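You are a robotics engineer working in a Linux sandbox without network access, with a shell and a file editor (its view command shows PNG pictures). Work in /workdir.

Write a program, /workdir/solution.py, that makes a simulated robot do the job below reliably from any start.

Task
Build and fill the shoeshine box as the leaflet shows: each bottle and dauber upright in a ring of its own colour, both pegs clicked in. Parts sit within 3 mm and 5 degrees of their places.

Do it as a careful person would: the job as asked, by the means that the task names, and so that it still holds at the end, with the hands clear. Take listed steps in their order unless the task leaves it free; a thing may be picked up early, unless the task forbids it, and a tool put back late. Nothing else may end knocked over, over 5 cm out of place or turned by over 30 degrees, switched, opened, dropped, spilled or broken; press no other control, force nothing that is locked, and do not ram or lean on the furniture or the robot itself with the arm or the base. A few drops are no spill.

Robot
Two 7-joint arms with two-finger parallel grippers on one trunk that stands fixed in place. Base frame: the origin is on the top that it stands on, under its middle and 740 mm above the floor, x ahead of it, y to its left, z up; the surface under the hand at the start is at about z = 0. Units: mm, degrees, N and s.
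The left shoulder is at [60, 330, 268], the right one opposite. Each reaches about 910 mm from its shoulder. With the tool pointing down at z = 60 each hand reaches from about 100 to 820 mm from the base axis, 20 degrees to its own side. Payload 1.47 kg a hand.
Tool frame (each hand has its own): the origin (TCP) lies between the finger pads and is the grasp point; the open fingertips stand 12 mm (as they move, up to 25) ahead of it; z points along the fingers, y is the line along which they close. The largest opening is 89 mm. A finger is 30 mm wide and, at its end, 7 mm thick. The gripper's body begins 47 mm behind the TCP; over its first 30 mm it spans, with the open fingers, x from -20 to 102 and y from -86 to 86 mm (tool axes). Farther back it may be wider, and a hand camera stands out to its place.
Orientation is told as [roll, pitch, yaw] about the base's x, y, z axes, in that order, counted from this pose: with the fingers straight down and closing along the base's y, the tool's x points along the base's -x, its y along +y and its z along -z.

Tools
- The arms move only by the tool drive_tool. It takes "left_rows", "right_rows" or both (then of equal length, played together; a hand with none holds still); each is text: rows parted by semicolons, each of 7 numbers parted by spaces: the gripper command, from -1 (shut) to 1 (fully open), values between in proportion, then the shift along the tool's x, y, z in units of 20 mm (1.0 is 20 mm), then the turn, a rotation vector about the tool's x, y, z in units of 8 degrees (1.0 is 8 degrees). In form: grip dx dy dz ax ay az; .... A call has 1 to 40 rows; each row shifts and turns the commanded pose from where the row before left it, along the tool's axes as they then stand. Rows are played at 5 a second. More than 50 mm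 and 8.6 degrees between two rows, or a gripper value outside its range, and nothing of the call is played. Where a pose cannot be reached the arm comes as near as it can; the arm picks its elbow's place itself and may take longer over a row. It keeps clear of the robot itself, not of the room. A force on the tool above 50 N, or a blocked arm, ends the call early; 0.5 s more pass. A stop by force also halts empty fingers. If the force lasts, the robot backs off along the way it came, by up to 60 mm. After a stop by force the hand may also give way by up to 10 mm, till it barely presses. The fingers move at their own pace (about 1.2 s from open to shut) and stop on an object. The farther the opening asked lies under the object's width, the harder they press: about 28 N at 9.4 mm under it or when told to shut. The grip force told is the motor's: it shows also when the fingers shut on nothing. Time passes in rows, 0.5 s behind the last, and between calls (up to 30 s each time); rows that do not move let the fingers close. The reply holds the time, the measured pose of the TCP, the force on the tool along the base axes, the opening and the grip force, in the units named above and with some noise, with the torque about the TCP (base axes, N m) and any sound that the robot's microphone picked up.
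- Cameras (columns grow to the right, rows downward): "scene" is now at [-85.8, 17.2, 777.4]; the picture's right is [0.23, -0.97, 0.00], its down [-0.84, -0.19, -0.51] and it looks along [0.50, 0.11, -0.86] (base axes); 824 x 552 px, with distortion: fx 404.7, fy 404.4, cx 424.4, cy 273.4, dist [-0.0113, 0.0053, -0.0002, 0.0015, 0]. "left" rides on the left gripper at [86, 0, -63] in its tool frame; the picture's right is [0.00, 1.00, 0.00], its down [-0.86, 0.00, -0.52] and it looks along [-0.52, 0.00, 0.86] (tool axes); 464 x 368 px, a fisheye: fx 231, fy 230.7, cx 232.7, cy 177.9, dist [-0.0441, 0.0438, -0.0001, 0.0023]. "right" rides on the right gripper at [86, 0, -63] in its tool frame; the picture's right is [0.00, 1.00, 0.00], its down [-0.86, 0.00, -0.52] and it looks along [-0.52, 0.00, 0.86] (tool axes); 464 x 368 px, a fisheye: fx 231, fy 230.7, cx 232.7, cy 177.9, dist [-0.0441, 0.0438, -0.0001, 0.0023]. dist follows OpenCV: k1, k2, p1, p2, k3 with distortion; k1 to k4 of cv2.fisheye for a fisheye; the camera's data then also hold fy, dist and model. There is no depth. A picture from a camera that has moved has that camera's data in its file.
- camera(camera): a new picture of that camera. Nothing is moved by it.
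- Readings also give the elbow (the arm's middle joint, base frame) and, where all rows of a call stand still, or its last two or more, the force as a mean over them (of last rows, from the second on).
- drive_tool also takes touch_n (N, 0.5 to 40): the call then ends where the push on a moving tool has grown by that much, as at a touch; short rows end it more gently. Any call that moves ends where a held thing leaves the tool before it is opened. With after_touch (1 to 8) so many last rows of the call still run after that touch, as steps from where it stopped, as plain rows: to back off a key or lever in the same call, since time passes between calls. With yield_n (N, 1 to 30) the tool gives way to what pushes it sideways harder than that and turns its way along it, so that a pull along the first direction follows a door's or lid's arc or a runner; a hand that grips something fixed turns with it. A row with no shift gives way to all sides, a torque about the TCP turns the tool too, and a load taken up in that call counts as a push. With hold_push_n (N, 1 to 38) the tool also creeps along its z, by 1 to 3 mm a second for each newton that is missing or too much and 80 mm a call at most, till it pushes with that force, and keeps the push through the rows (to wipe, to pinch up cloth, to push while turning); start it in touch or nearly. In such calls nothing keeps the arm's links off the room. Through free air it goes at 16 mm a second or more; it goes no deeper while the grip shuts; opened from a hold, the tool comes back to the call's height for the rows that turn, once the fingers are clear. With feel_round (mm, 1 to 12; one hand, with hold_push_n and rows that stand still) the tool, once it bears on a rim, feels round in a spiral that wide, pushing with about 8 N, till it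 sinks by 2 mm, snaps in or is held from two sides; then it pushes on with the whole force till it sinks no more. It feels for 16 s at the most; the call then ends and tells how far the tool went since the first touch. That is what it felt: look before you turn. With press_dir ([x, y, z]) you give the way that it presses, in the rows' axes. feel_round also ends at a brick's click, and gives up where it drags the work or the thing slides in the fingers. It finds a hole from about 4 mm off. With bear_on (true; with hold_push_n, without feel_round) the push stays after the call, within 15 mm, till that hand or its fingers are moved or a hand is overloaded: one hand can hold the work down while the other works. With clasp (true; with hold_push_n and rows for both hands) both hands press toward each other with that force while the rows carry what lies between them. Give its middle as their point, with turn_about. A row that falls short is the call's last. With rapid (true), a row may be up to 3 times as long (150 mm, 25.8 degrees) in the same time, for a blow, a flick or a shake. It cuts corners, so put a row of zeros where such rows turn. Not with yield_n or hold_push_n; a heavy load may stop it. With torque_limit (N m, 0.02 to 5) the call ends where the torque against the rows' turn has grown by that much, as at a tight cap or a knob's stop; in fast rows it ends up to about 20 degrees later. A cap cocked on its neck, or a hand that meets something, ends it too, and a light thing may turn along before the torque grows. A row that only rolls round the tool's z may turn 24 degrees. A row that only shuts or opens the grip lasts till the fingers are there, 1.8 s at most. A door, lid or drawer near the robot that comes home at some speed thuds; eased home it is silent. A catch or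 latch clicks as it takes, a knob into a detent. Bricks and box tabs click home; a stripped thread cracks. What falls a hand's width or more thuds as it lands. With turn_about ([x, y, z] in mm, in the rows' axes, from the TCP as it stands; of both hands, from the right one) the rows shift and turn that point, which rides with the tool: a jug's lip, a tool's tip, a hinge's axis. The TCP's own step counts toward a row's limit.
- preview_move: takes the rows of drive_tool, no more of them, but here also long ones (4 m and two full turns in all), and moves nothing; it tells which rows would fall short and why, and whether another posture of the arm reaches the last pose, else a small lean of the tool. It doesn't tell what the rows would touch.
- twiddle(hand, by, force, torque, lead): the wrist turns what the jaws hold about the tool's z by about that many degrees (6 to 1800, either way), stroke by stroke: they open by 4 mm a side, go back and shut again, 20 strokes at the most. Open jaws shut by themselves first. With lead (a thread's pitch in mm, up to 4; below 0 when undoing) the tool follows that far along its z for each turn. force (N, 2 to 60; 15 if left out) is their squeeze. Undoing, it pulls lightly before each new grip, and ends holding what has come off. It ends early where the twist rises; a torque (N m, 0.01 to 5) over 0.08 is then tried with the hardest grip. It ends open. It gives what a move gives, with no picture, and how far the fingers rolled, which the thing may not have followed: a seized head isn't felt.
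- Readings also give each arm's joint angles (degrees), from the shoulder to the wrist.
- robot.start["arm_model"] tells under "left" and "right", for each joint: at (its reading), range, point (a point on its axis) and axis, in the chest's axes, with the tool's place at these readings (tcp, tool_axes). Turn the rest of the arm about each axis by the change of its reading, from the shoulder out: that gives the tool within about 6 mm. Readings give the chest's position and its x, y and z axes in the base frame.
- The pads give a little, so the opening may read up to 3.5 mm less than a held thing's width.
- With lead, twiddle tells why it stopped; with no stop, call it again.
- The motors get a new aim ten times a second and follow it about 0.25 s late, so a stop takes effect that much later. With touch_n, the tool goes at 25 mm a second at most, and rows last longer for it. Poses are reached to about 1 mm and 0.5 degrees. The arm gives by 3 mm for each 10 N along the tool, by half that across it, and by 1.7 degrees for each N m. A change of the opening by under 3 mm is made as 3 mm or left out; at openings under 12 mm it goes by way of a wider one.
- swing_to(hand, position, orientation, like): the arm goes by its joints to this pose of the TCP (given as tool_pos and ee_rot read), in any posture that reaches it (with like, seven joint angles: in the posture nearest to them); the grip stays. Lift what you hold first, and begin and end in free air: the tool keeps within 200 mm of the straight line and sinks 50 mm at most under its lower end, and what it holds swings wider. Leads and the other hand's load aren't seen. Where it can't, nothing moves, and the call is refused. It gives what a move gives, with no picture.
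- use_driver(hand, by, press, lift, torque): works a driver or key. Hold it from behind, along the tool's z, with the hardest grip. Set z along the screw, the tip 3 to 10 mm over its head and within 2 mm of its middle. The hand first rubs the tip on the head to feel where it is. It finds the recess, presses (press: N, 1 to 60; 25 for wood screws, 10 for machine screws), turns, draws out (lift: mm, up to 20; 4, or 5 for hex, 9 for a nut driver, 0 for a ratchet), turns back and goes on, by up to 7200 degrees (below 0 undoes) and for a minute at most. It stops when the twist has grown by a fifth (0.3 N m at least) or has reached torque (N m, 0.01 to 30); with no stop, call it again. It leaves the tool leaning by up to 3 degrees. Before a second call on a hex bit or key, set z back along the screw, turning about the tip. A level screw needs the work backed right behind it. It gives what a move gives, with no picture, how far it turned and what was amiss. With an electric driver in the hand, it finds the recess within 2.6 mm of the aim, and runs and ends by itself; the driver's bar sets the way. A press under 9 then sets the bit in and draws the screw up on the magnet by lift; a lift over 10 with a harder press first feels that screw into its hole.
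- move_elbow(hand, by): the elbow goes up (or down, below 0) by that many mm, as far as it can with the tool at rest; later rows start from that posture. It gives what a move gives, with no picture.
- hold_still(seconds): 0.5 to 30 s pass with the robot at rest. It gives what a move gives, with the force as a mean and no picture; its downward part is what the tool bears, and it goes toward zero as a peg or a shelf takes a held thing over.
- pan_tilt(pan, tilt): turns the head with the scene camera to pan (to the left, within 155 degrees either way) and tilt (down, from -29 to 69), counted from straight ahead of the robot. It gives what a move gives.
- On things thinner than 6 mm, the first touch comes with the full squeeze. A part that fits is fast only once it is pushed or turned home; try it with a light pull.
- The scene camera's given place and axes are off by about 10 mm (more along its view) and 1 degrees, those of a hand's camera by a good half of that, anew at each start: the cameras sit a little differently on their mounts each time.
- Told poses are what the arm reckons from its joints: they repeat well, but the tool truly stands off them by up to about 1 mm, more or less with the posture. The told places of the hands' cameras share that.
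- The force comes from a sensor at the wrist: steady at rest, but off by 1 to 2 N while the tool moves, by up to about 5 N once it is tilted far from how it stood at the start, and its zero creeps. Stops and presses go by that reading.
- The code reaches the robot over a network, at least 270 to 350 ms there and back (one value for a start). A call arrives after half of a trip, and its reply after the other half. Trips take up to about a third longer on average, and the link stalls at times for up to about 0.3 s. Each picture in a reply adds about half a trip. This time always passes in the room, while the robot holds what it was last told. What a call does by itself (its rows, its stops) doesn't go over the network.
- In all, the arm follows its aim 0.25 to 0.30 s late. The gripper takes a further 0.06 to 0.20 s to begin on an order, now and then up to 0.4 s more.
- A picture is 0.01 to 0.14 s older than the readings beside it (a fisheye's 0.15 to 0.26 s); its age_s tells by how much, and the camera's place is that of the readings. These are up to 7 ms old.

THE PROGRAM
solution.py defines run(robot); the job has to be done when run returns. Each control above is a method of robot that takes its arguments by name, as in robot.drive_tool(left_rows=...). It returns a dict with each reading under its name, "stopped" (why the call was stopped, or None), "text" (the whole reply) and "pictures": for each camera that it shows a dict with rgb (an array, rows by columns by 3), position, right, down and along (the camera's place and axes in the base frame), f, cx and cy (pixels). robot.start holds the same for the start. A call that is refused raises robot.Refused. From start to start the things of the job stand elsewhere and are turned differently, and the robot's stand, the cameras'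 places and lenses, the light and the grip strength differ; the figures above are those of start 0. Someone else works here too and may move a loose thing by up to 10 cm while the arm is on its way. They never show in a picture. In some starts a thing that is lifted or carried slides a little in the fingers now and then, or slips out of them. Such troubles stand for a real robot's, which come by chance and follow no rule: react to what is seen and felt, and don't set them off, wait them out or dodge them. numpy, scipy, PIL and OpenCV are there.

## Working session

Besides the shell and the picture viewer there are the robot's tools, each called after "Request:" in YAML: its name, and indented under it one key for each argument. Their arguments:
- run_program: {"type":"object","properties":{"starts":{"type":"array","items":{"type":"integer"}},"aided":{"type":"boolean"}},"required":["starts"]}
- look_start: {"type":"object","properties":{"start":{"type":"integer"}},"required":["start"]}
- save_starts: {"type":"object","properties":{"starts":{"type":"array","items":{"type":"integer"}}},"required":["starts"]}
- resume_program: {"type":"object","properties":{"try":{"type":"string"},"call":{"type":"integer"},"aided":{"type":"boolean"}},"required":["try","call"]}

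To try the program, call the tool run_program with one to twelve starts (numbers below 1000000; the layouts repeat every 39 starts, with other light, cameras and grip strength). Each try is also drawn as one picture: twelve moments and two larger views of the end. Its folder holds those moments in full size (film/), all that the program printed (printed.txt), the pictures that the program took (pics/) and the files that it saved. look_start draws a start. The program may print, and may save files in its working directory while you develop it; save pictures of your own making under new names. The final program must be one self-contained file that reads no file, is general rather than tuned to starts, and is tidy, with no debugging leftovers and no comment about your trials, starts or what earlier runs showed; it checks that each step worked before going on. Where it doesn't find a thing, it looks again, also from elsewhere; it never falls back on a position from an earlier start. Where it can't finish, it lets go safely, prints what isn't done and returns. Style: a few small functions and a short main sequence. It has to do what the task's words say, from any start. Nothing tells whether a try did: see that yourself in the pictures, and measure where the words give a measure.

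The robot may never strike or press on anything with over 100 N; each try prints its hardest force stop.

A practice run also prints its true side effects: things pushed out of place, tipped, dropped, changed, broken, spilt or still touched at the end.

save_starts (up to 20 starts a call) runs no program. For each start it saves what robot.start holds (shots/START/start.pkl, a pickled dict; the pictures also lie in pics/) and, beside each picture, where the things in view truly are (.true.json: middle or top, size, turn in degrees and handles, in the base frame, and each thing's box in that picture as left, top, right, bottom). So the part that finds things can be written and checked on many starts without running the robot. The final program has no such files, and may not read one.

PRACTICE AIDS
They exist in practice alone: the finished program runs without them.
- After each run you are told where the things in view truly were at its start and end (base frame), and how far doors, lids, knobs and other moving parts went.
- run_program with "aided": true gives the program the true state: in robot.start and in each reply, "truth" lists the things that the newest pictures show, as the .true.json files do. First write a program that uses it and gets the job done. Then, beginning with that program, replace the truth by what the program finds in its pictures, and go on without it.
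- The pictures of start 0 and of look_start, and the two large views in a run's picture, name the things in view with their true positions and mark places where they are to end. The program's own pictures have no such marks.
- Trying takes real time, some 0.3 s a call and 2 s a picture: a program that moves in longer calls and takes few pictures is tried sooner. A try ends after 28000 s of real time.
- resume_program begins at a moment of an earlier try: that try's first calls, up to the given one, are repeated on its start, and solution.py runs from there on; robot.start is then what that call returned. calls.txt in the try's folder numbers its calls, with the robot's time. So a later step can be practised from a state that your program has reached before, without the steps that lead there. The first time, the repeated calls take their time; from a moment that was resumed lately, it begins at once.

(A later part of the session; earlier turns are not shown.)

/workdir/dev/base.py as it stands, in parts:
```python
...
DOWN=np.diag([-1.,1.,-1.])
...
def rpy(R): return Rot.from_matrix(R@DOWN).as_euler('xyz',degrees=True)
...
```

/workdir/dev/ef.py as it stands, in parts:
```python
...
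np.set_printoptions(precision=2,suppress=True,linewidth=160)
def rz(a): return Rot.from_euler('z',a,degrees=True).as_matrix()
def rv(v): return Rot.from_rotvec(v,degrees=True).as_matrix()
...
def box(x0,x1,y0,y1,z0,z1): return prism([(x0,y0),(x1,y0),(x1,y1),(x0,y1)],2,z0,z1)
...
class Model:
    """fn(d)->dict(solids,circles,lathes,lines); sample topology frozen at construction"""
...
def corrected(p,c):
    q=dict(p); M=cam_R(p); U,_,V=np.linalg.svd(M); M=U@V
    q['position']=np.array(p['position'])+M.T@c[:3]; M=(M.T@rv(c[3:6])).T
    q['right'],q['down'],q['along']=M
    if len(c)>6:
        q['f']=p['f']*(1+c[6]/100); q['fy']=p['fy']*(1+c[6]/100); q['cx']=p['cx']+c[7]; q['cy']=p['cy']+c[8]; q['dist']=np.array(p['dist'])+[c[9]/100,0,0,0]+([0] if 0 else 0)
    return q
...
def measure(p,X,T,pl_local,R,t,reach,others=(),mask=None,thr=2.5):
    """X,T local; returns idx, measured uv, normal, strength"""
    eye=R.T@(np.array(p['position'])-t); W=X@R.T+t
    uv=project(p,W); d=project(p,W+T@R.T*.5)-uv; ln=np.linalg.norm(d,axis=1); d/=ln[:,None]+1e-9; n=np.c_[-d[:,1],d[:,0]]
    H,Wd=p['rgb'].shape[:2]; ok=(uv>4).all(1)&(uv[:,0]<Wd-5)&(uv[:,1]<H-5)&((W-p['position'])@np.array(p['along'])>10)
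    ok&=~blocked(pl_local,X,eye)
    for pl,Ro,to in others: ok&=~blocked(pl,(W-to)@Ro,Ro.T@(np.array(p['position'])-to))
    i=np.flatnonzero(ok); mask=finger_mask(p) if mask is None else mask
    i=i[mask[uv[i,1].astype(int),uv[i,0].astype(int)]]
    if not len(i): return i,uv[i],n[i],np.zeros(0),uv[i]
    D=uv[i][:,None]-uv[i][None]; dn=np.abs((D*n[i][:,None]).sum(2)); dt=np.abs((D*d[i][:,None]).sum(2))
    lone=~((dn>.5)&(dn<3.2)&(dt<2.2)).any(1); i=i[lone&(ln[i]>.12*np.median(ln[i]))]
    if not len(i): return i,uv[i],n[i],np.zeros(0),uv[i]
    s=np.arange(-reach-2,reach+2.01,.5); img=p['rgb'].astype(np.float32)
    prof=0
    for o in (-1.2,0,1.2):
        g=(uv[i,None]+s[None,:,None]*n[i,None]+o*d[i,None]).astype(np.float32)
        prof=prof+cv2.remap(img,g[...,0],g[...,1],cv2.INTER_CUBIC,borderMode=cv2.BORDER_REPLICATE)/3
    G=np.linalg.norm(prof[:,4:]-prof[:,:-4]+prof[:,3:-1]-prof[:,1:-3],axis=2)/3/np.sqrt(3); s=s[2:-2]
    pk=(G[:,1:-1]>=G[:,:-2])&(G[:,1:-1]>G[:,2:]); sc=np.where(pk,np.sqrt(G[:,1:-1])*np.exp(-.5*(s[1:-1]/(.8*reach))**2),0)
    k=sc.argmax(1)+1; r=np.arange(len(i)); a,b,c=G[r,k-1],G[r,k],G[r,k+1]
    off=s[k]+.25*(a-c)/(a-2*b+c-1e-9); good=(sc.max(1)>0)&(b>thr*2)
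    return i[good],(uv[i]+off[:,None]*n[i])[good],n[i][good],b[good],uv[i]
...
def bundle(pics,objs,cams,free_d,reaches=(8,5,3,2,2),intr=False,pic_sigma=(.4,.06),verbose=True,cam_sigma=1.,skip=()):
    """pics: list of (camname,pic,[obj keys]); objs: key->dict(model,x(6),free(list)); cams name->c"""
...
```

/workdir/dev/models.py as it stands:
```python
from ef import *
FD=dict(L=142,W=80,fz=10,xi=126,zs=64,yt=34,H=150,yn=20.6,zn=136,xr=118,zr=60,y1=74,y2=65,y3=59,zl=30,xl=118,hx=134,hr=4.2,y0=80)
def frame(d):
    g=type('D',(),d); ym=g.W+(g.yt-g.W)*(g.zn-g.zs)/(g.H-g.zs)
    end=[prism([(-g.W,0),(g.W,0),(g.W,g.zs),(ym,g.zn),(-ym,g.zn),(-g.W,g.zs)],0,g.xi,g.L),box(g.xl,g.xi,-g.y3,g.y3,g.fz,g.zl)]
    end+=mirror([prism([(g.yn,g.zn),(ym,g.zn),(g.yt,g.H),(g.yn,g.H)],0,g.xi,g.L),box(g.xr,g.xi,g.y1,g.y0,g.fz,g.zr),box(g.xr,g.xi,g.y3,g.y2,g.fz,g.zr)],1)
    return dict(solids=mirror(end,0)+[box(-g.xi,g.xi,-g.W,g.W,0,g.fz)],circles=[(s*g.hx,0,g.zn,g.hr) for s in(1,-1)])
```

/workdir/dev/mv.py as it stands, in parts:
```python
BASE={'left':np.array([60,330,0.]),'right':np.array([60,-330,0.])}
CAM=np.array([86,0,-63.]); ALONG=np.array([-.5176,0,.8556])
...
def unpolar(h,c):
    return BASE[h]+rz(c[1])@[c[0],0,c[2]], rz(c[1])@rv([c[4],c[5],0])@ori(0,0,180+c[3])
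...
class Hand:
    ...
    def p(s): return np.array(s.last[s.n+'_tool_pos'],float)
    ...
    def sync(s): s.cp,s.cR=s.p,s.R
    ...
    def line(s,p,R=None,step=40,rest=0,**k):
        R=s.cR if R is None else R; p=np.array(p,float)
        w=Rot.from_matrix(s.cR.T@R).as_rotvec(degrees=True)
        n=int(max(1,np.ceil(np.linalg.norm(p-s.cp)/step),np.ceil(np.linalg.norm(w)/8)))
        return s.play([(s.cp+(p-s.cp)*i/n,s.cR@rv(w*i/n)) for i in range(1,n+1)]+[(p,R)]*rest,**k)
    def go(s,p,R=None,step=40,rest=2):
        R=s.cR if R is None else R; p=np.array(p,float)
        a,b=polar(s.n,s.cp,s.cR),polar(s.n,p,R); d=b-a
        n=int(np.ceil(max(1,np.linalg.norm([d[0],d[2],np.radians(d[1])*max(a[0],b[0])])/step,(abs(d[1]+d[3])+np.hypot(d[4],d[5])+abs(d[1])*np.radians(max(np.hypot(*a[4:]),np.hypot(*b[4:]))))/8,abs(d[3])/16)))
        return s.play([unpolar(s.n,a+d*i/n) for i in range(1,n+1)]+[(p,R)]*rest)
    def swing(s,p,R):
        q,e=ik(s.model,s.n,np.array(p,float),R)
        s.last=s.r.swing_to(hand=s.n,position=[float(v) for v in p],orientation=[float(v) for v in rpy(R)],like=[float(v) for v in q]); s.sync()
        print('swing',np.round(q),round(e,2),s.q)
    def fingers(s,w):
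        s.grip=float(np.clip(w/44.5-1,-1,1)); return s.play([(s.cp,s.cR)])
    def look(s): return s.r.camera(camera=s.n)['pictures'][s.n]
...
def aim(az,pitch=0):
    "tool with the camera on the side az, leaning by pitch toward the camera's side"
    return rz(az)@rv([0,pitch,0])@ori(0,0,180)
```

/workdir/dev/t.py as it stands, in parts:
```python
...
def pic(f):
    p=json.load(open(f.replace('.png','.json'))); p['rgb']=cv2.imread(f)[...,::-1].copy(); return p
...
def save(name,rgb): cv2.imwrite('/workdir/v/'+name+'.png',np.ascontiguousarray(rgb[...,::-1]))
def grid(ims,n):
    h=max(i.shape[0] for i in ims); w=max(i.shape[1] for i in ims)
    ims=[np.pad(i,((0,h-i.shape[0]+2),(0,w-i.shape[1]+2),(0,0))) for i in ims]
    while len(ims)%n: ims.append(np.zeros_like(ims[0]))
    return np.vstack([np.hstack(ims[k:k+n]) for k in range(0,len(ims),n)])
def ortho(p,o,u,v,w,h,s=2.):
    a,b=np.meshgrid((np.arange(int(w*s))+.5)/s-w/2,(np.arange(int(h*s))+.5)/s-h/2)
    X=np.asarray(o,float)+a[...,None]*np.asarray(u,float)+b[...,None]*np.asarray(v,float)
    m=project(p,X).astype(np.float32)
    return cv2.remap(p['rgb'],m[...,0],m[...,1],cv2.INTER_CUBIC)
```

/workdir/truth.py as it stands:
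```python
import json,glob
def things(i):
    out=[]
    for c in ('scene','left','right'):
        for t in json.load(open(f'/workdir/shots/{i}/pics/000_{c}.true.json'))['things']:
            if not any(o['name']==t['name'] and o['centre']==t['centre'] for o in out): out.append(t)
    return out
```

View /workdir/v/a.png

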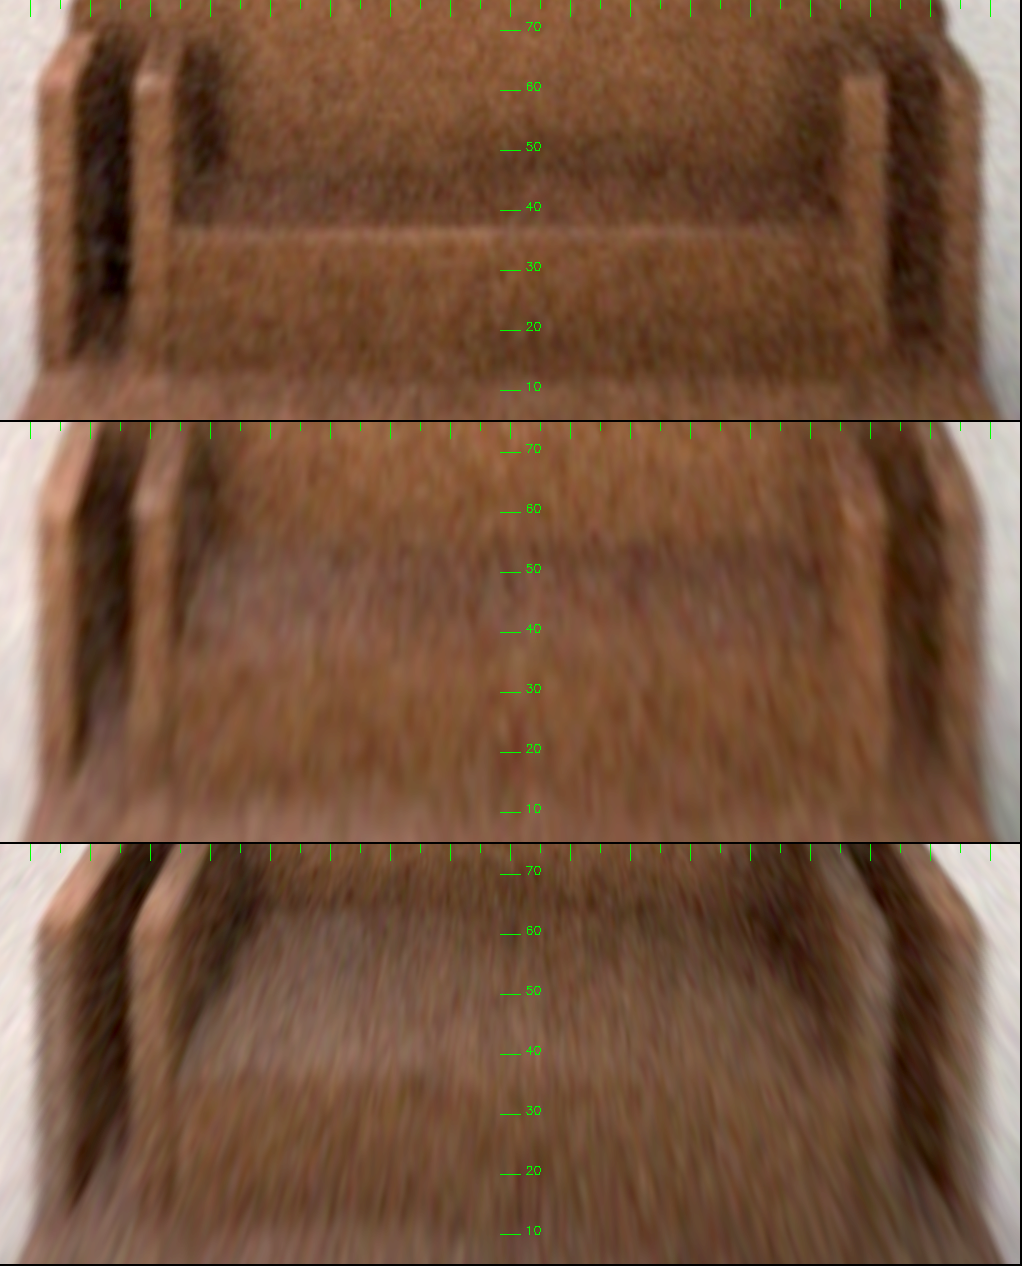

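```bash
cd /workdir/dev; python3 - <<'E'
s=open('ef.py').read()
s=s.replace("img=p['rgb'].astype(np.float32)","img=(p['rgb'].astype(np.float32)/255)**GAMMA[0]")
s=s.replace("    G=np.linalg.norm(prof[:,4:]","    prof=prof*255/GAMMA[0]/(prof.mean((1,2),keepdims=True)+1e-3)**(1-1/GAMMA[0])\n    G=np.linalg.norm(prof[:,4:]")
s=s.replace("def rz(a)","GAMMA=[2.2]\ndef rz(a)",1)
open('ef.py','w').write(s)
E
cat > m1.py <<'E'
from models import *
P=lambda n:pic(f'../runs/007_start33/pics/{n:03d}_right.png')
FD.update(fz=12,zs=65,yt=35.7,xr=116.5,zr=62,y1=73,y2=63.3,y3=57,zl=38,xl=116.5,y0=79)
for g in (1,1.6,2.2):
    GAMMA[0]=g; print('gamma',g)
    M=Model(frame,FD)
    objs={'a':dict(model=M,x=np.array([323.3,-35.4,0,0,0,-90.4]),free=[0,1,5]),'b':dict(model=M,x=np.array([363.7,-111.4,0,0,0,-66.3]),free=[0,1,5])}
    pics=[('r',P(n),['a']) for n in (10,13,15)]+[('r',P(n),['b']) for n in (31,33,39,41,44,48,50)]
    cams={'r':np.array([-4.95,-5.23,-5.7,-0.07,0.48,0.38])}
    draw,pe=bundle(pics,objs,cams,set(FD)-{'L','H'},reaches=(2,2))
E
time python3 m1.py
```

```text
gamma 1
reach 2 n 3448 mad 0.264
reach 2 n 3345 mad 0.246
r [-4.89 -5.41 -6.07 -0.08  0.49  0.36]
a [323.45 -35.72   0.     0.     0.   -90.42]
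b [ 363.8  -111.51    0.      0.      0.    -66.24]
W=80.40(0.09) fz=11.01(0.22) xi=126.53(0.06) zs=64.68(0.22) yt=35.84(0.08) yn=20.74(0.06) zn=136.03(0.07) xr=116.73(0.15) zr=62.36(0.26) y1=73.19(0.14) y2=63.45(0.13) y3=56.99(0.21) zl=36.83(0.33) xl=117.53(0.18) hx=134.32(0.10) hr=4.28(0.06) y0=79.39(0.12)
pic err rms [0.08 0.3  0.43 0.05 0.02 0.02]
gamma 1.6
reach 2 n 3438 mad 0.248
reach 2 n 3348 mad 0.235
r [-4.95 -5.48 -6.   -0.09  0.51  0.38]
a [323.43 -35.78   0.     0.     0.   -90.43]
b [ 363.78 -111.43    0.      0.      0.    -66.26]
W=80.56(0.09) fz=10.77(0.21) xi=126.50(0.06) zs=64.66(0.22) yt=35.91(0.08) yn=20.72(0.06) zn=135.99(0.07) xr=116.63(0.15) zr=62.34(0.26) y1=73.50(0.14) y2=63.20(0.13) y3=57.12(0.20) zl=36.82(0.33) xl=117.38(0.18) hx=134.29(0.09) hr=4.47(0.05) y0=79.57(0.12)
pic err rms [0.1  0.35 0.35 0.05 0.02 0.02]
gamma 2.2
reach 2 n 3424 mad 0.249
reach 2 n 3351 mad 0.237
r [-5.   -5.5  -5.95 -0.09  0.51  0.4 ]
a [323.42 -35.83   0.     0.     0.   -90.45]
b [ 363.76 -111.36    0.      0.      0.    -66.27]
W=80.66(0.09) fz=10.70(0.21) xi=126.47(0.06) zs=64.72(0.22) yt=35.97(0.08) yn=20.71(0.06) zn=135.98(0.07) xr=116.54(0.15) zr=62.34(0.26) y1=73.71(0.14) y2=62.98(0.13) y3=57.20(0.20) zl=36.90(0.32) xl=117.19(0.18) hx=134.25(0.09) hr=4.60(0.05) y0=79.71(0.12)
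pic err rms [0.11 0.4  0.28 0.04 0.03 0.02]
real	0m7.227s
user	0m8.391s
sys	0m0.364s
```

```bash
cd /workdir/dev; sed -i 's/GAMMA=\[2.2\]/GAMMA=[1.3]/' ef.py; sed -i 's/^FD=.*/FD=dict(L=142,W=80,fz=12,xi=126,zs=65,yt=35.7,H=150,yn=20.6,zn=136,xr=116,zr=62,y1=72.8,y2=63.2,y3=57.2,zl=37,xl=116,hx=134,hr=4.3,y0=78.8)/' models.py; cat > m2.py <<'E'
from models import *
P=lambda n:pic(f'../runs/005_start2/pics/{n:03d}_right.png')
M=Model(frame,FD)
B=Model(lambda d:dict(solids=[box(-125.5,125.5,-4,4,0,50)]),{})
objs={'a':dict(model=M,x=np.array([222,41,0,0,0,6.]),free=[0,1,5]),'b1':dict(model=B,x=np.array([240,-340,6,0,0,-90.]),free=[0,1,5]),'b2':dict(model=B,x=np.array([290,-340,6,0,0,-90.]),free=[0,1,5])}
pics=[('r',P(n),['a']) for n in (43,46,50)]+[('r',P(n),['a','b1','b2']) for n in (0,55,59,62)]
cams={'r':np.zeros(6)}
draw,pe=bundle(pics,objs,cams,[],reaches=(12,8,5,3,2))
c=cams['r']; C=lambda n:corrected(P(n),c)
def top(p,xy,yaw,z,w,h,s=4):
    R=rz(yaw); im=ortho(p,[*xy,z],R[:,0],-R[:,1],w,h,s).copy()
    for a in range(-w//20*10,w//2+1,10): cv2.line(im,(int((a+w/2)*s),0),(int((a+w/2)*s),6 if a%50 else 14),(0,0,255))
    for a in range(-h//20*10,h//2+1,10): cv2.line(im,(0,int((a+h/2)*s)),(6 if a%50 else 14,int((a+h/2)*s)),(0,0,255))
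    return im
def z(im,x,y,w,h,s): return cv2.resize(im[::-1,::-1][y:y+h,x:x+w],None,fx=s,fy=s,interpolation=cv2.INTER_CUBIC)
L=pic('../runs/005_start2/pics/090_left.png')['rgb']
Q=lambda n:pic(f'../runs/007_start33/pics/{n:03d}_right.png')['rgb']
a=grid([top(C(62),(376,-367),-88,24,310,80),top(C(66),(460,-259),-92,15,230,90),top(C(55),(265,-340),-90,20,280,110,3)],1)
b=grid([z(P(70)['rgb'],185,120,120,120,3),z(L,170,115,100,160,3),z(Q(15),360,160,90,110,4),z(Q(53),130,70,170,190,2)],2)
save('a',np.hstack([np.pad(a,((0,max(0,b.shape[0]-a.shape[0])),(0,0),(0,0))),np.pad(b,((0,max(0,a.shape[0]-b.shape[0])),(0,0),(0,0)))]))
E
time python3 m2.py
```

```text
reach 12 n 3556 mad 0.848
reach 8 n 3523 mad 0.460
reach 5 n 3404 mad 0.410
reach 3 n 3320 mad 0.386
reach 2 n 3264 mad 0.375
r [-1.88 -1.79 -0.42  0.25 -0.01  0.32]
a [221.96  37.47   0.     0.     0.     5.73]
b1 [ 239.99 -343.96    6.      0.      0.    -90.  ]
b2 [ 290.22 -344.33    6.      0.      0.    -90.04]

pic err rms [0.21 0.19 0.54 0.05 0.05 0.02]
real	0m2.875s
user	0m3.705s
sys	0m0.125s
```

View /workdir/v/a.png

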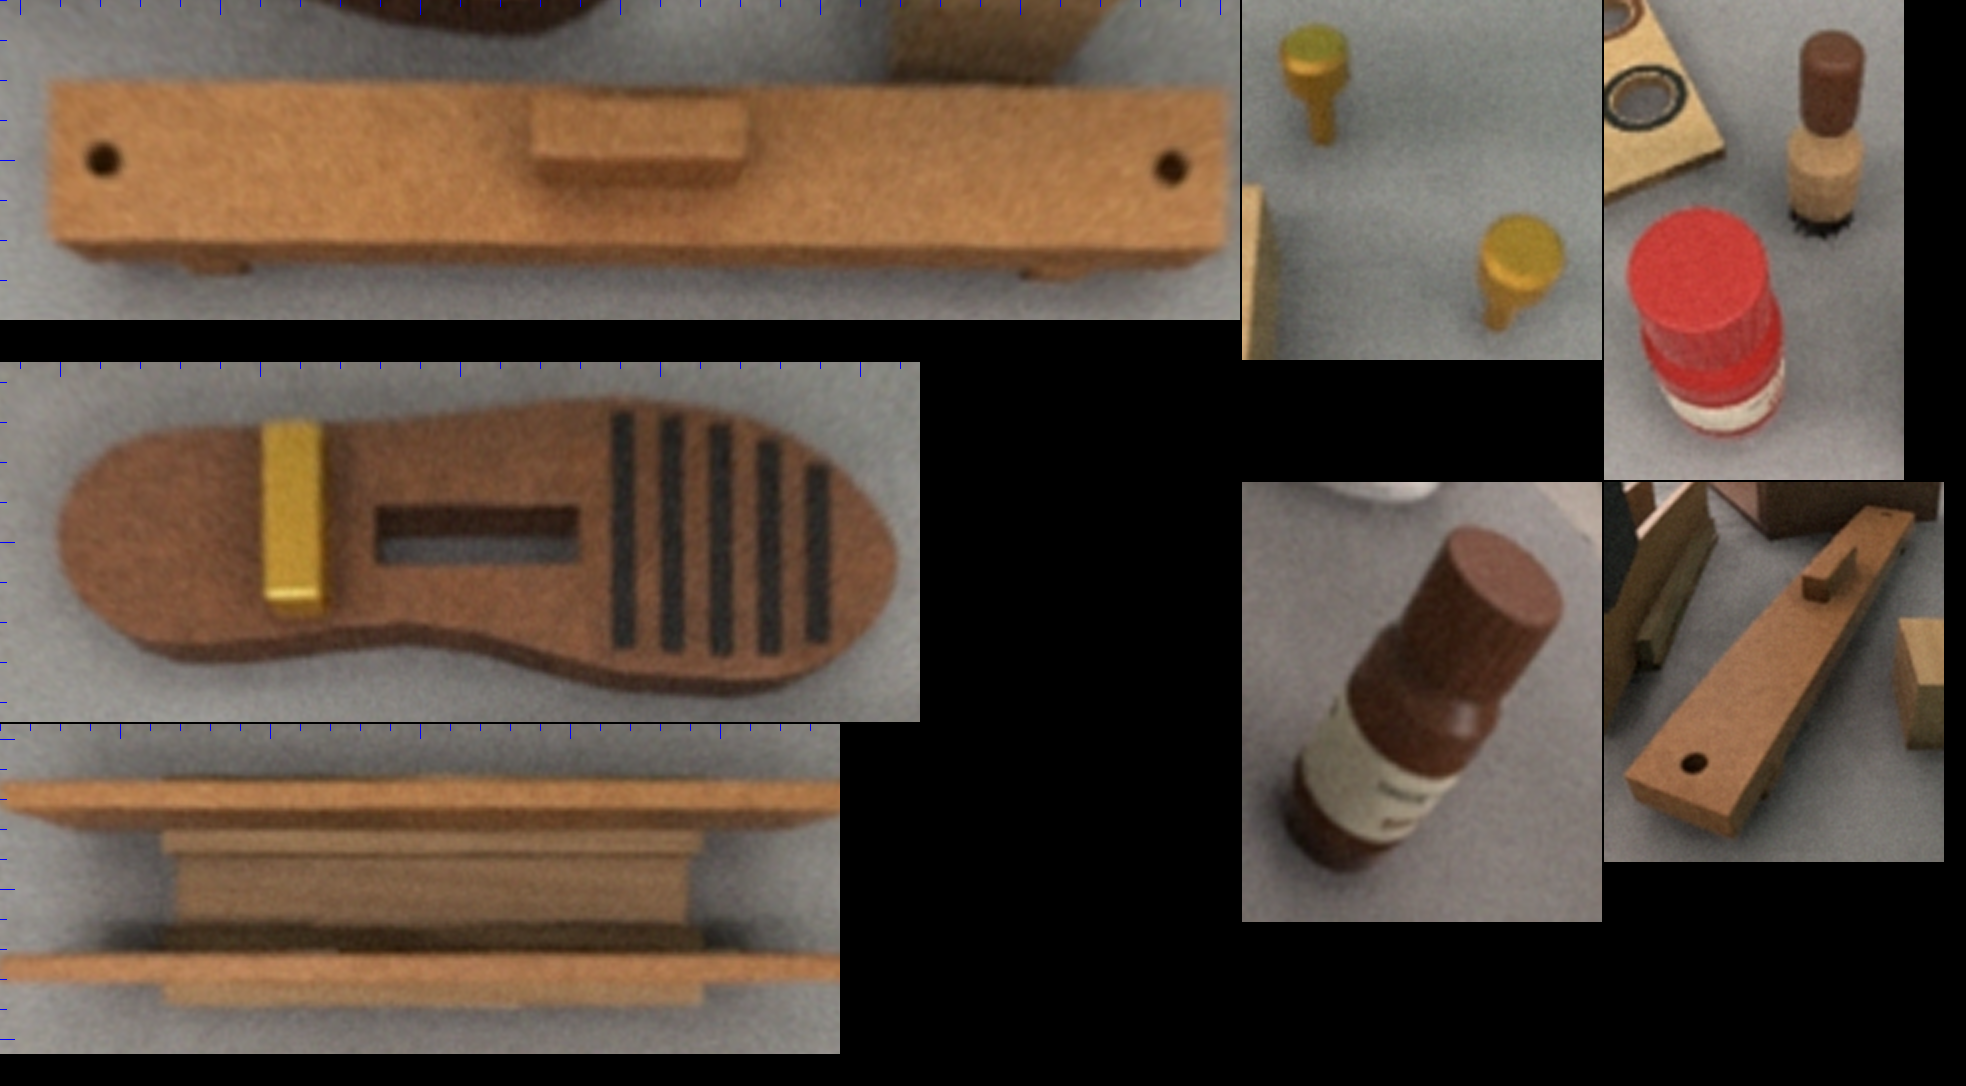

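```bash
cd /workdir
cat > solution.py <<'E'
exec(open('/workdir/dev/base.py').read()); exec(open('/workdir/dev/mv.py').read())
import json
LOG=[]
def run(robot):
    L=Hand(robot,'left'); R=Hand(robot,'right')
    L.swing(*unpolar('left',[330,50,380,0,0,0])); R.swing(*unpolar('right',[330,-50,380,0,0,0]))
    def settle(H):
        a=H.p-H.cp; H.last=robot.hold_still(seconds=1); print(H.n,'settle',a.round(1),(H.p-H.cp).round(1),np.round(rpy(H.R@H.cR.T@DOWN),1))
    for H in (L,R): settle(H); H.sync()
    def see(H,X,d,Q,tag):
        H.go(np.array(X)-Q@ALONG*d-Q@CAM,Q,rest=0); settle(H); H.look(); LOG.append((tag,H.n,L.p.tolist(),L.R.tolist(),R.p.tolist(),R.R.tolist()))
    def find(name,near):
        T=[t for t in robot.camera(camera='scene')['truth'] if t['name']==name]
        return min(T,key=lambda t:np.linalg.norm(np.array(t['centre'][:2])-near))
    for H,s in ((R,-1),(L,1)):
        for az,pit,d in ((s*90,0,330),(0,0,330),(0,-25,350),(-s*90,-10,340),(s*45,15,370)):
            see(H,[340,-32,60],d,aim(az,pit),'frame')
        H.go(*unpolar(H.n,[330,s*50,380,0,0,0]))
    for name,near,H,O,z,w,s in (('top bar',(534,-564),R,L,22,60,1),('footrest',(451,-312),R,L,13,88,1),('lock peg',(356,-257),R,L,36,40,1),('hole plate',(426,282),L,R,27,40,-1),('cream bottle',(203,480),L,R,76,55,-1),('cream dauber',(290,330),L,R,74,40,-1)):
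        t=find(name,near); x,y,_=t['centre']; print(t)
        az=np.degrees(np.arctan2(y-BASE[H.n][1],x-60))
        if 'cream' not in name and 'peg' not in name: az=az+(t['yaw']-az+90)%180-90
        if 'peg' in name: az=0
        H.grip=w/44.5-1; H.go([x,y,230],aim(az)); H.go([x,y,z+60]); settle(H); H.look(); LOG.append(('pre '+name,H.n))
        H.line([x,y,z],step=10,touch_n=8); H.fingers(0); print('grip',H.last[H.n+'_grip_width'],H.last[H.n+'_grip_force'],H.p,H.F)
        H.line([x,y,330],step=30); X=np.array([380,-s*90,330.]); H.go(X,aim(0),step=30); settle(H); print('held',H.last[H.n+'_grip_width'],H.F,H.last[H.n+'_moment']); H.look(); LOG.append(('own '+name,H.n,H.p.tolist(),H.R.tolist()))
        X=X-[0,0,20]
        for a,pit,d in ((s*90,55,240),(s*70,78,240),(s*45,25,270)):
            see(O,X,d,aim(a,pit),name)
        O.go(*unpolar(O.n,[330,s*50,380,0,0,0]))
        H.go([x,y,330],aim(az),step=30); H.line([x,y,z+15],step=30); H.line([x,y,z-1],step=5,touch_n=4); print('down',H.p,H.F); H.fingers(w); H.line([x,y,250])
        H.go(*unpolar(H.n,[330,-s*50,380,0,0,0]))
    json.dump(LOG,open('log.json','w'))
E
cd dev; python3 -c "
from t import *
print([(t['name'][6:],t['centre'][:2]) for t in things(24) if 'cream' in t['name']])"
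```

```text
[('bottle', [207.0, 473.0]), ('dauber', [296.0, 344.0]), ('bottle', [500.0, 35.0]), ('dauber', [215.0, 373.0]), ('bottle', [526.0, 112.0]), ('dauber', [229.0, 183.0]), ('bottle', [147.0, -23.0]), ('dauber', [154.0, 164.0])]
```

Request:
run_program:
  starts: [24]
  aided: true

```text
start 24: the program ran to its end; ended at 467 s after 198 calls; force stops 0; side effects: none; picture: runs/008_start24/film.png
truly, at the start (base frame, mm): shoeshine frame middle [340.0, -32.0, 75.0], turned -89.0 degrees; side board middle [240.0, -340.0, 31.0], turned -90.0 degrees; side board middle [290.0, -340.0, 31.0], turned -90.0 degrees; cream bottle middle [207.0, 473.0, 44.0], turned -38.0 degrees; cream dauber middle [296.0, 344.0, 43.0], turned 166.0 degrees; cream bottle middle [500.0, 35.0, 44.0], turned 164.0 degrees; cream dauber middle [215.0, 373.0, 43.0], turned -62.0 degrees; cream bottle middle [526.0, 112.0, 44.0], turned 72.0 degrees; cream dauber middle [229.0, 183.0, 43.0], turned 35.0 degrees; cream bottle middle [147.0, -23.0, 44.0], turned -20.0 degrees; cream dauber middle [154.0, 164.0, 43.0], turned -92.0 degrees; hole plate middle [426.0, 282.0, 16.0], turned -87.0 degrees; top bar middle [534.0, -564.0, 19.0], turned -11.0 degrees; footrest middle [451.0, -312.0, 14.0], turned 91.0 degrees; lock peg middle [356.0, -257.0, 21.0], turned -41.0 degrees; lock peg middle [533.0, -302.0, 21.0], turned 130.0 degrees
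truly, at the end (base frame, mm): shoeshine frame middle [340.0, -32.0, 75.0], turned -89.0 degrees; side board middle [240.0, -340.0, 31.0], turned -90.0 degrees; side board middle [290.0, -340.0, 31.0], turned -90.0 degrees; cream bottle middle [207.0, 473.0, 44.0], turned -38.0 degrees; cream dauber middle [296.0, 344.0, 43.0], turned 166.0 degrees; cream bottle middle [500.0, 35.0, 44.0], turned 164.0 degrees; cream dauber middle [215.0, 373.0, 43.0], turned -62.0 degrees; cream bottle middle [526.0, 112.0, 44.0], turned 72.0 degrees; cream dauber middle [229.0, 183.0, 43.0], turned 35.0 degrees; cream bottle middle [147.0, -23.0, 44.0], turned -20.0 degrees; cream dauber middle [154.0, 164.0, 43.0], turned -92.0 degrees; hole plate middle [433.0, 282.0, 16.0], turned -88.0 degrees; top bar middle [535.0, -564.0, 19.0], turned -11.0 degrees; footrest middle [453.0, -313.0, 14.0], turned 90.0 degrees; lock peg middle [356.0, -257.0, 21.0], turned -41.0 degrees; lock peg middle [533.0, -302.0, 21.0], turned 130.0 degrees
.3]
STOPPED stopped in row 4 (right hand): the force on the tool changed by as much as was asked; the commanded pose now lies on the row's line, as far along as the tool got
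down [ 355.7 -256.5   35.5] [0.4 0.3 0. ]
{'name': 'hole plate', 'centre': [426.0, 282.0, 16.0], 'size': [250.0, 111.0, 32.0], 'yaw': -87.0, 'tilt': 0, 'foot_top_z': [0.0, 32.0]}
left settle [ 1.9  1.1 -0.3] [ 1.9  1.1 -0.2] [0.3 0.1 0.6]
STOPPED stopped in row 6 (left hand): the force on the tool changed by as much as was asked; the commanded pose now lies on the row's line, as far along as the tool got
grip 15.7 28.5 [427.6 283.   33.1] [-1.6  0.2  3. ]
left settle [-0.8  1.6  0.1] [-0.8  1.6  0.2] [-0.4  0.1 -0.2]
held 15.7 [ 0.2 -0.2 -1.4] [0.02, 0.02, -0.01]
right settle [-3.   0.4  2.1] [-2.6 -0.1  2.3] [ 0.2 -0.2  0.3]
right settle [-2.  -0.3  1.6] [-2.2 -0.3  1.7] [ 0.3 -0.2  0.2]
right settle [-3.2  0.3  2.1] [-3.2  0.2  2.5] [ 0.5 -0.2  0.2]
STOPPED stopped in row 4 (left hand): the force on the tool changed by as much as was asked; the commanded pose now lies on the row's line, as far along as the tool got
down [426.5 282.7  33. ] [-0.6  0.   0.6]
{'name': 'cream bottle', 'centre': [207.0, 473.0, 44.0], 'size': [36.0, 36.0, 87.0], 'yaw': -38.0, 'tilt': 0, 'foot_top_z': [0.0, 87.0]}
left settle [-0.1 -0.3 -0.6] [-0.1 -0.3 -0.5] [-0.  -0.1 -0.1]
grip 0.0 18.5 [206.6 473.1 113. ] [-0.2 -0.2  0. ]
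left settle [-0.5 -0.2 37.2] [-0.5  0.  37.2] [-0.2  0.1  0.3]
held 0.0 [-0.2 -0.3 -0.3] [0.05, -0.03, -0.01]
right settle [-0.4  0.   3.8] [-0.4  0.   3.7] [0.6 0.1 0.3]
right settle [-0.3 -0.5  3.7] [-0.2 -0.5  3.8] [ 0.5  0.  -0.2]
right settle [-0.5 -0.4  4.5] [-0.8 -0.8  4.3] [ 0.3 -0.1 -0. ]
down [207.  472.4 111.4] [-0.7 -0.3  0. ]
{'name': 'cream dauber', 'centre': [296.0, 344.0, 43.0], 'size': [24.0, 24.0, 86.0], 'yaw': 166.0, 'tilt': 0, 'foot_top_z': [0.0, 86.0]}
left settle [ 0.  -0.1 36.2] [ 0.  -0.1 36.2] [0.1 0.1 0.2]
grip 0.0 23.2 [295.7 343.2 110.3] [-0.1  0.  -0.1]
left settle [-0.7  0.2 36.2] [-0.7  0.3 36.2] [-0.  -0.3  0.1]
held 0.0 [-0.2 -0.2  0.2] [0.03, -0.03, -0.02]
right settle [-0.8 -0.1  4.1] [-0.8 -0.1  4.1] [ 0.6 -0.1  0.1]
right settle [-1.2  0.6  4.4] [-1.1  0.5  4.5] [ 0.5 -0.2  0. ]
right settle [-1.1 -1.2  4.2] [-1.1 -1.1  4.2] [ 0.4  0.  -0. ]
STOPPED stopped in row 4 (left hand): the force on the tool changed by as much as was asked; the commanded pose now lies on the row's line, as far along as the tool got
down [296.  343.9 110.2] [-0.1 -0.1  0.6]
```

```bash
cd /workdir; grep -n -B2 -A1 -E "STOPPED|grip|held" runs/008_start24/printed.txt | cut -c1-150 | head -64; sed -n 3,14p runs/008_start24/printed.txt
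```

```text
15-{'name': 'top bar', 'centre': [534.0, -564.0, 19.0], 'size': [296.0, 40.0, 38.0], 'yaw': -11.0, 'tilt': 0, 'foot_top_z': [0.0, 38.0]}
16-right settle [ 1.1 -0.1  0.3] [ 1.1 -0.1  0.5] [ 0.1 -0.1  0. ]
17:grip 39.6 28.4 [ 535.9 -564.4   24.8] [-2.   1.   4.2]
18-right settle [ 1.3 -0.5  0.4] [ 1.2 -0.5  0. ] [ 0.  -0.2 -0.3]
19:held 39.6 [ 0.3 -0.2 -1.5] [0.04, 0.05, -0.01]
20-left settle [ 0.8 -0.3 -1.3] [ 1.1  0.1 -1.2] [-0.   0.1  0.1]
21-left settle [ 1.4  0.9 -2.1] [ 1.3  0.9 -1.6] [-0.2  0.1  0.1]
22-left settle [ 1.8 -0.2 -2.1] [ 1.8 -0.1 -2.5] [ 0.1 -0.   0.1]
23:STOPPED stopped in row 4 (right hand): the force on the tool changed by as much as was asked; the commanded pose now lies on the row's line, as far
24-down [ 536.  -564.6   24.7] [ 0.8 -0.3  0. ]
25-{'name': 'footrest', 'centre': [451.0, -312.0, 14.0], 'size': [210.0, 71.0, 27.0], 'yaw': 91.0, 'tilt': 0, 'foot_top_z': [0.0, 27.0]}
26-right settle [-0.8  0.   1.3] [-0.7  0.   1.5] [0.1 0.1 0.1]
27:grip 63.5 26.9 [ 451.2 -311.9   20.9] [-2.  -0.2 12.6]
28-right settle [-1.9 -0.4  1.3] [-1.8 -0.4  1.4] [-0.  -0.1  0. ]
29:held 63.5 [ 0.4  0.  -1.7] [0.02, 0.06, -0.01]
30-left settle [ 1.9 -0.3  0.1] [2.  0.2 0.2] [ 0.1 -0.1  0.3]
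31-left settle [ 1.7  0.5 -0.1] [ 1.9  0.7 -0.2] [0.  0.1 0. ]
32-left settle [ 1.3  0.5 -0.1] [ 1.4  0.7 -0.1] [-0.1  0.   0.1]
33:STOPPED stopped in row 4 (right hand): the force on the tool changed by as much as was asked; the commanded pose now lies on the row's line, as far
34-down [ 450.4 -312.1   20.8] [-0.6  0.2  0.3]
35-{'name': 'lock peg', 'centre': [356.0, -257.0, 21.0], 'size': [18.0, 18.0, 41.0], 'yaw': -41.0, 'tilt': 0, 'foot_top_z': [0.0, 41.0]}
36-right settle [-0.6  0.8 -0.4] [-0.5  0.8 -0.4] [ 0.   0.1 -0.4]
37:grip 17.6 27.7 [ 355.5 -256.3   35.6] [ 0.1  0.5 -0.1]
38-right settle [0.  0.3 0.1] [0.  0.2 0.1] [ 0.   0.1 -0.4]
39:held 17.6 [ 0.2  0.1 -0.8] [-0.01, 0.02, 0.0]
40-left settle [ 3.1  0.1 -1.1] [ 3.4  0.2 -0.4] [-0.  -0.1  0.5]
41-left settle [ 4.1  1.2 -0.7] [ 3.8  1.2 -0.7] [ 0.1 -0.2  0.3]
42-left settle [ 4.2  1.3 -0.8] [ 3.8  1.  -0.5] [0.1 0.1 0.3]
43:STOPPED stopped in row 4 (right hand): the force on the tool changed by as much as was asked; the commanded pose now lies on the row's line, as far
44-down [ 355.7 -256.5   35.5] [0.4 0.3 0. ]
45-{'name': 'hole plate', 'centre': [426.0, 282.0, 16.0], 'size': [250.0, 111.0, 32.0], 'yaw': -87.0, 'tilt': 0, 'foot_top_z': [0.0, 32.0]}
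46-left settle [ 1.9  1.1 -0.3] [ 1.9  1.1 -0.2] [0.3 0.1 0.6]
47:STOPPED stopped in row 6 (left hand): the force on the tool changed by as much as was asked; the commanded pose now lies on the row's line, as far 
48:grip 15.7 28.5 [427.6 283.   33.1] [-1.6  0.2  3. ]
49-left settle [-0.8  1.6  0.1] [-0.8  1.6  0.2] [-0.4  0.1 -0.2]
50:held 15.7 [ 0.2 -0.2 -1.4] [0.02, 0.02, -0.01]
51-right settle [-3.   0.4  2.1] [-2.6 -0.1  2.3] [ 0.2 -0.2  0.3]
52-right settle [-2.  -0.3  1.6] [-2.2 -0.3  1.7] [ 0.3 -0.2  0.2]
53-right settle [-3.2  0.3  2.1] [-3.2  0.2  2.5] [ 0.5 -0.2  0.2]
54:STOPPED stopped in row 4 (left hand): the force on the tool changed by as much as was asked; the commanded pose now lies on the row's line, as far 
55-down [426.5 282.7  33. ] [-0.6  0.   0.6]
56-{'name': 'cream bottle', 'centre': [207.0, 473.0, 44.0], 'size': [36.0, 36.0, 87.0], 'yaw': -38.0, 'tilt': 0, 'foot_top_z': [0.0, 87.0]}
57-left settle [-0.1 -0.3 -0.6] [-0.1 -0.3 -0.5] [-0.  -0.1 -0.1]
58:grip 0.0 18.5 [206.6 473.1 113. ] [-0.2 -0.2  0. ]
59-left settle [-0.5 -0.2 37.2] [-0.5  0.  37.2] [-0.2  0.1  0.3]
60:held 0.0 [-0.2 -0.3 -0.3] [0.05, -0.03, -0.01]
61-right settle [-0.4  0.   3.8] [-0.4  0.   3.7] [0.6 0.1 0.3]
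--
65-{'name': 'cream dauber', 'centre': [296.0, 344.0, 43.0], 'size': [24.0, 24.0, 86.0], 'yaw': 166.0, 'tilt': 0, 'foot_top_z': [0.0, 86.0]}
66-left settle [ 0.  -0.1 36.2] [ 0.  -0.1 36.2] [0.1 0.1 0.2]
67:grip 0.0 23.2 [295.7 343.2 110.3] [-0.1  0.  -0.1]
68-left settle [-0.7  0.2 36.2] [-0.7  0.3 36.2] [-0.  -0.3  0.1]
69:held 0.0 [-0.2 -0.2  0.2] [0.03, -0.03, -0.02]
70-right settle [-0.8 -0.1  4.1] [-0.8 -0.1  4.1] [ 0.6 -0.1  0.1]
71-right settle [-1.2  0.6  4.4] [-1.1  0.5  4.5] [ 0.5 -0.2  0. ]
72-right settle [-1.1 -1.2  4.2] [-1.1 -1.1  4.2] [ 0.4  0.  -0. ]
73:STOPPED stopped in row 4 (left hand): the force on the tool changed by as much as was asked; the commanded pose now lies on the row's line, as far 
74-down [296.  343.9 110.2] [-0.1 -0.1  0.6]
left settle [0. 0. 0.] [ 0.1 -0.2  0.1] [ 0.1  0.1 -0.1]
right settle [0. 0. 0.] [ 0.  -0.1 -0.1] [0.  0.  0.1]
right settle [ 0.2  0.  -0.3] [ 0.5 -0.3 -0.2] [-0.1 -0.2 -0.1]
right settle [ 0.9 -0.1  0.6] [ 0.5 -0.2  0.5] [-0.2 -0.1  0. ]
right settle [ 0.1 -0.5  0.7] [ 0.5 -0.4  0.4] [-0.  -0.  -0.3]
right settle [ 0.4 -0.2 -0.1] [ 0.6 -0.2 -0.2] [ 0.1 -0.3  0. ]
right settle [ 0.8 -0.6  0.1] [ 0.6 -0.3  0.1] [ 0.3 -0.3  0.1]
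left settle [ 0.5  0.4 -1.1] [ 0.9  0.8 -1. ] [-0.1  0.1  0.1]
left settle [ 0.7  0.6 -1.8] [ 0.6  0.9 -1.7] [0.  0.3 0.3]
left settle [ 1.3  0.5 -1.4] [ 1.2  0.5 -1.5] [-0.   0.2  0.1]
left settle [ 1.   0.1 -1.3] [ 1.4  0.5 -1.8] [0.2 0.2 0.2]
left settle [ 0.6  0.  -2.2] [ 0.9  0.8 -1.7] [0.3 0.1 0.3]
```

```bash
cd /workdir/dev; cat > d8.py <<'E'
from models import *
fs=[f for f in sorted(glob.glob('../runs/008_start24/pics/*.png'))[3:] if 'scene' not in f]
LOG=json.load(open('../runs/008_start24/log.json'))
D=[(l,pic(f)) for l,f in zip(LOG,fs)]
E
python3 -c "
from d8 import *
print(len(fs),len(LOG),[l[0] for l in LOG][10:30])
save('a',grid([p['rgb'][::-1,::-1][40:300,50:414] for l,p in D[10:30]],5))
"
```

```text
40 40 ['pre top bar', 'own top bar', 'top bar', 'top bar', 'top bar', 'pre footrest', 'own footrest', 'footrest', 'footrest', 'footrest', 'pre lock peg', 'own lock peg', 'lock peg', 'lock peg', 'lock peg', 'pre hole plate', 'own hole plate', 'hole plate', 'hole plate', 'hole plate']
```

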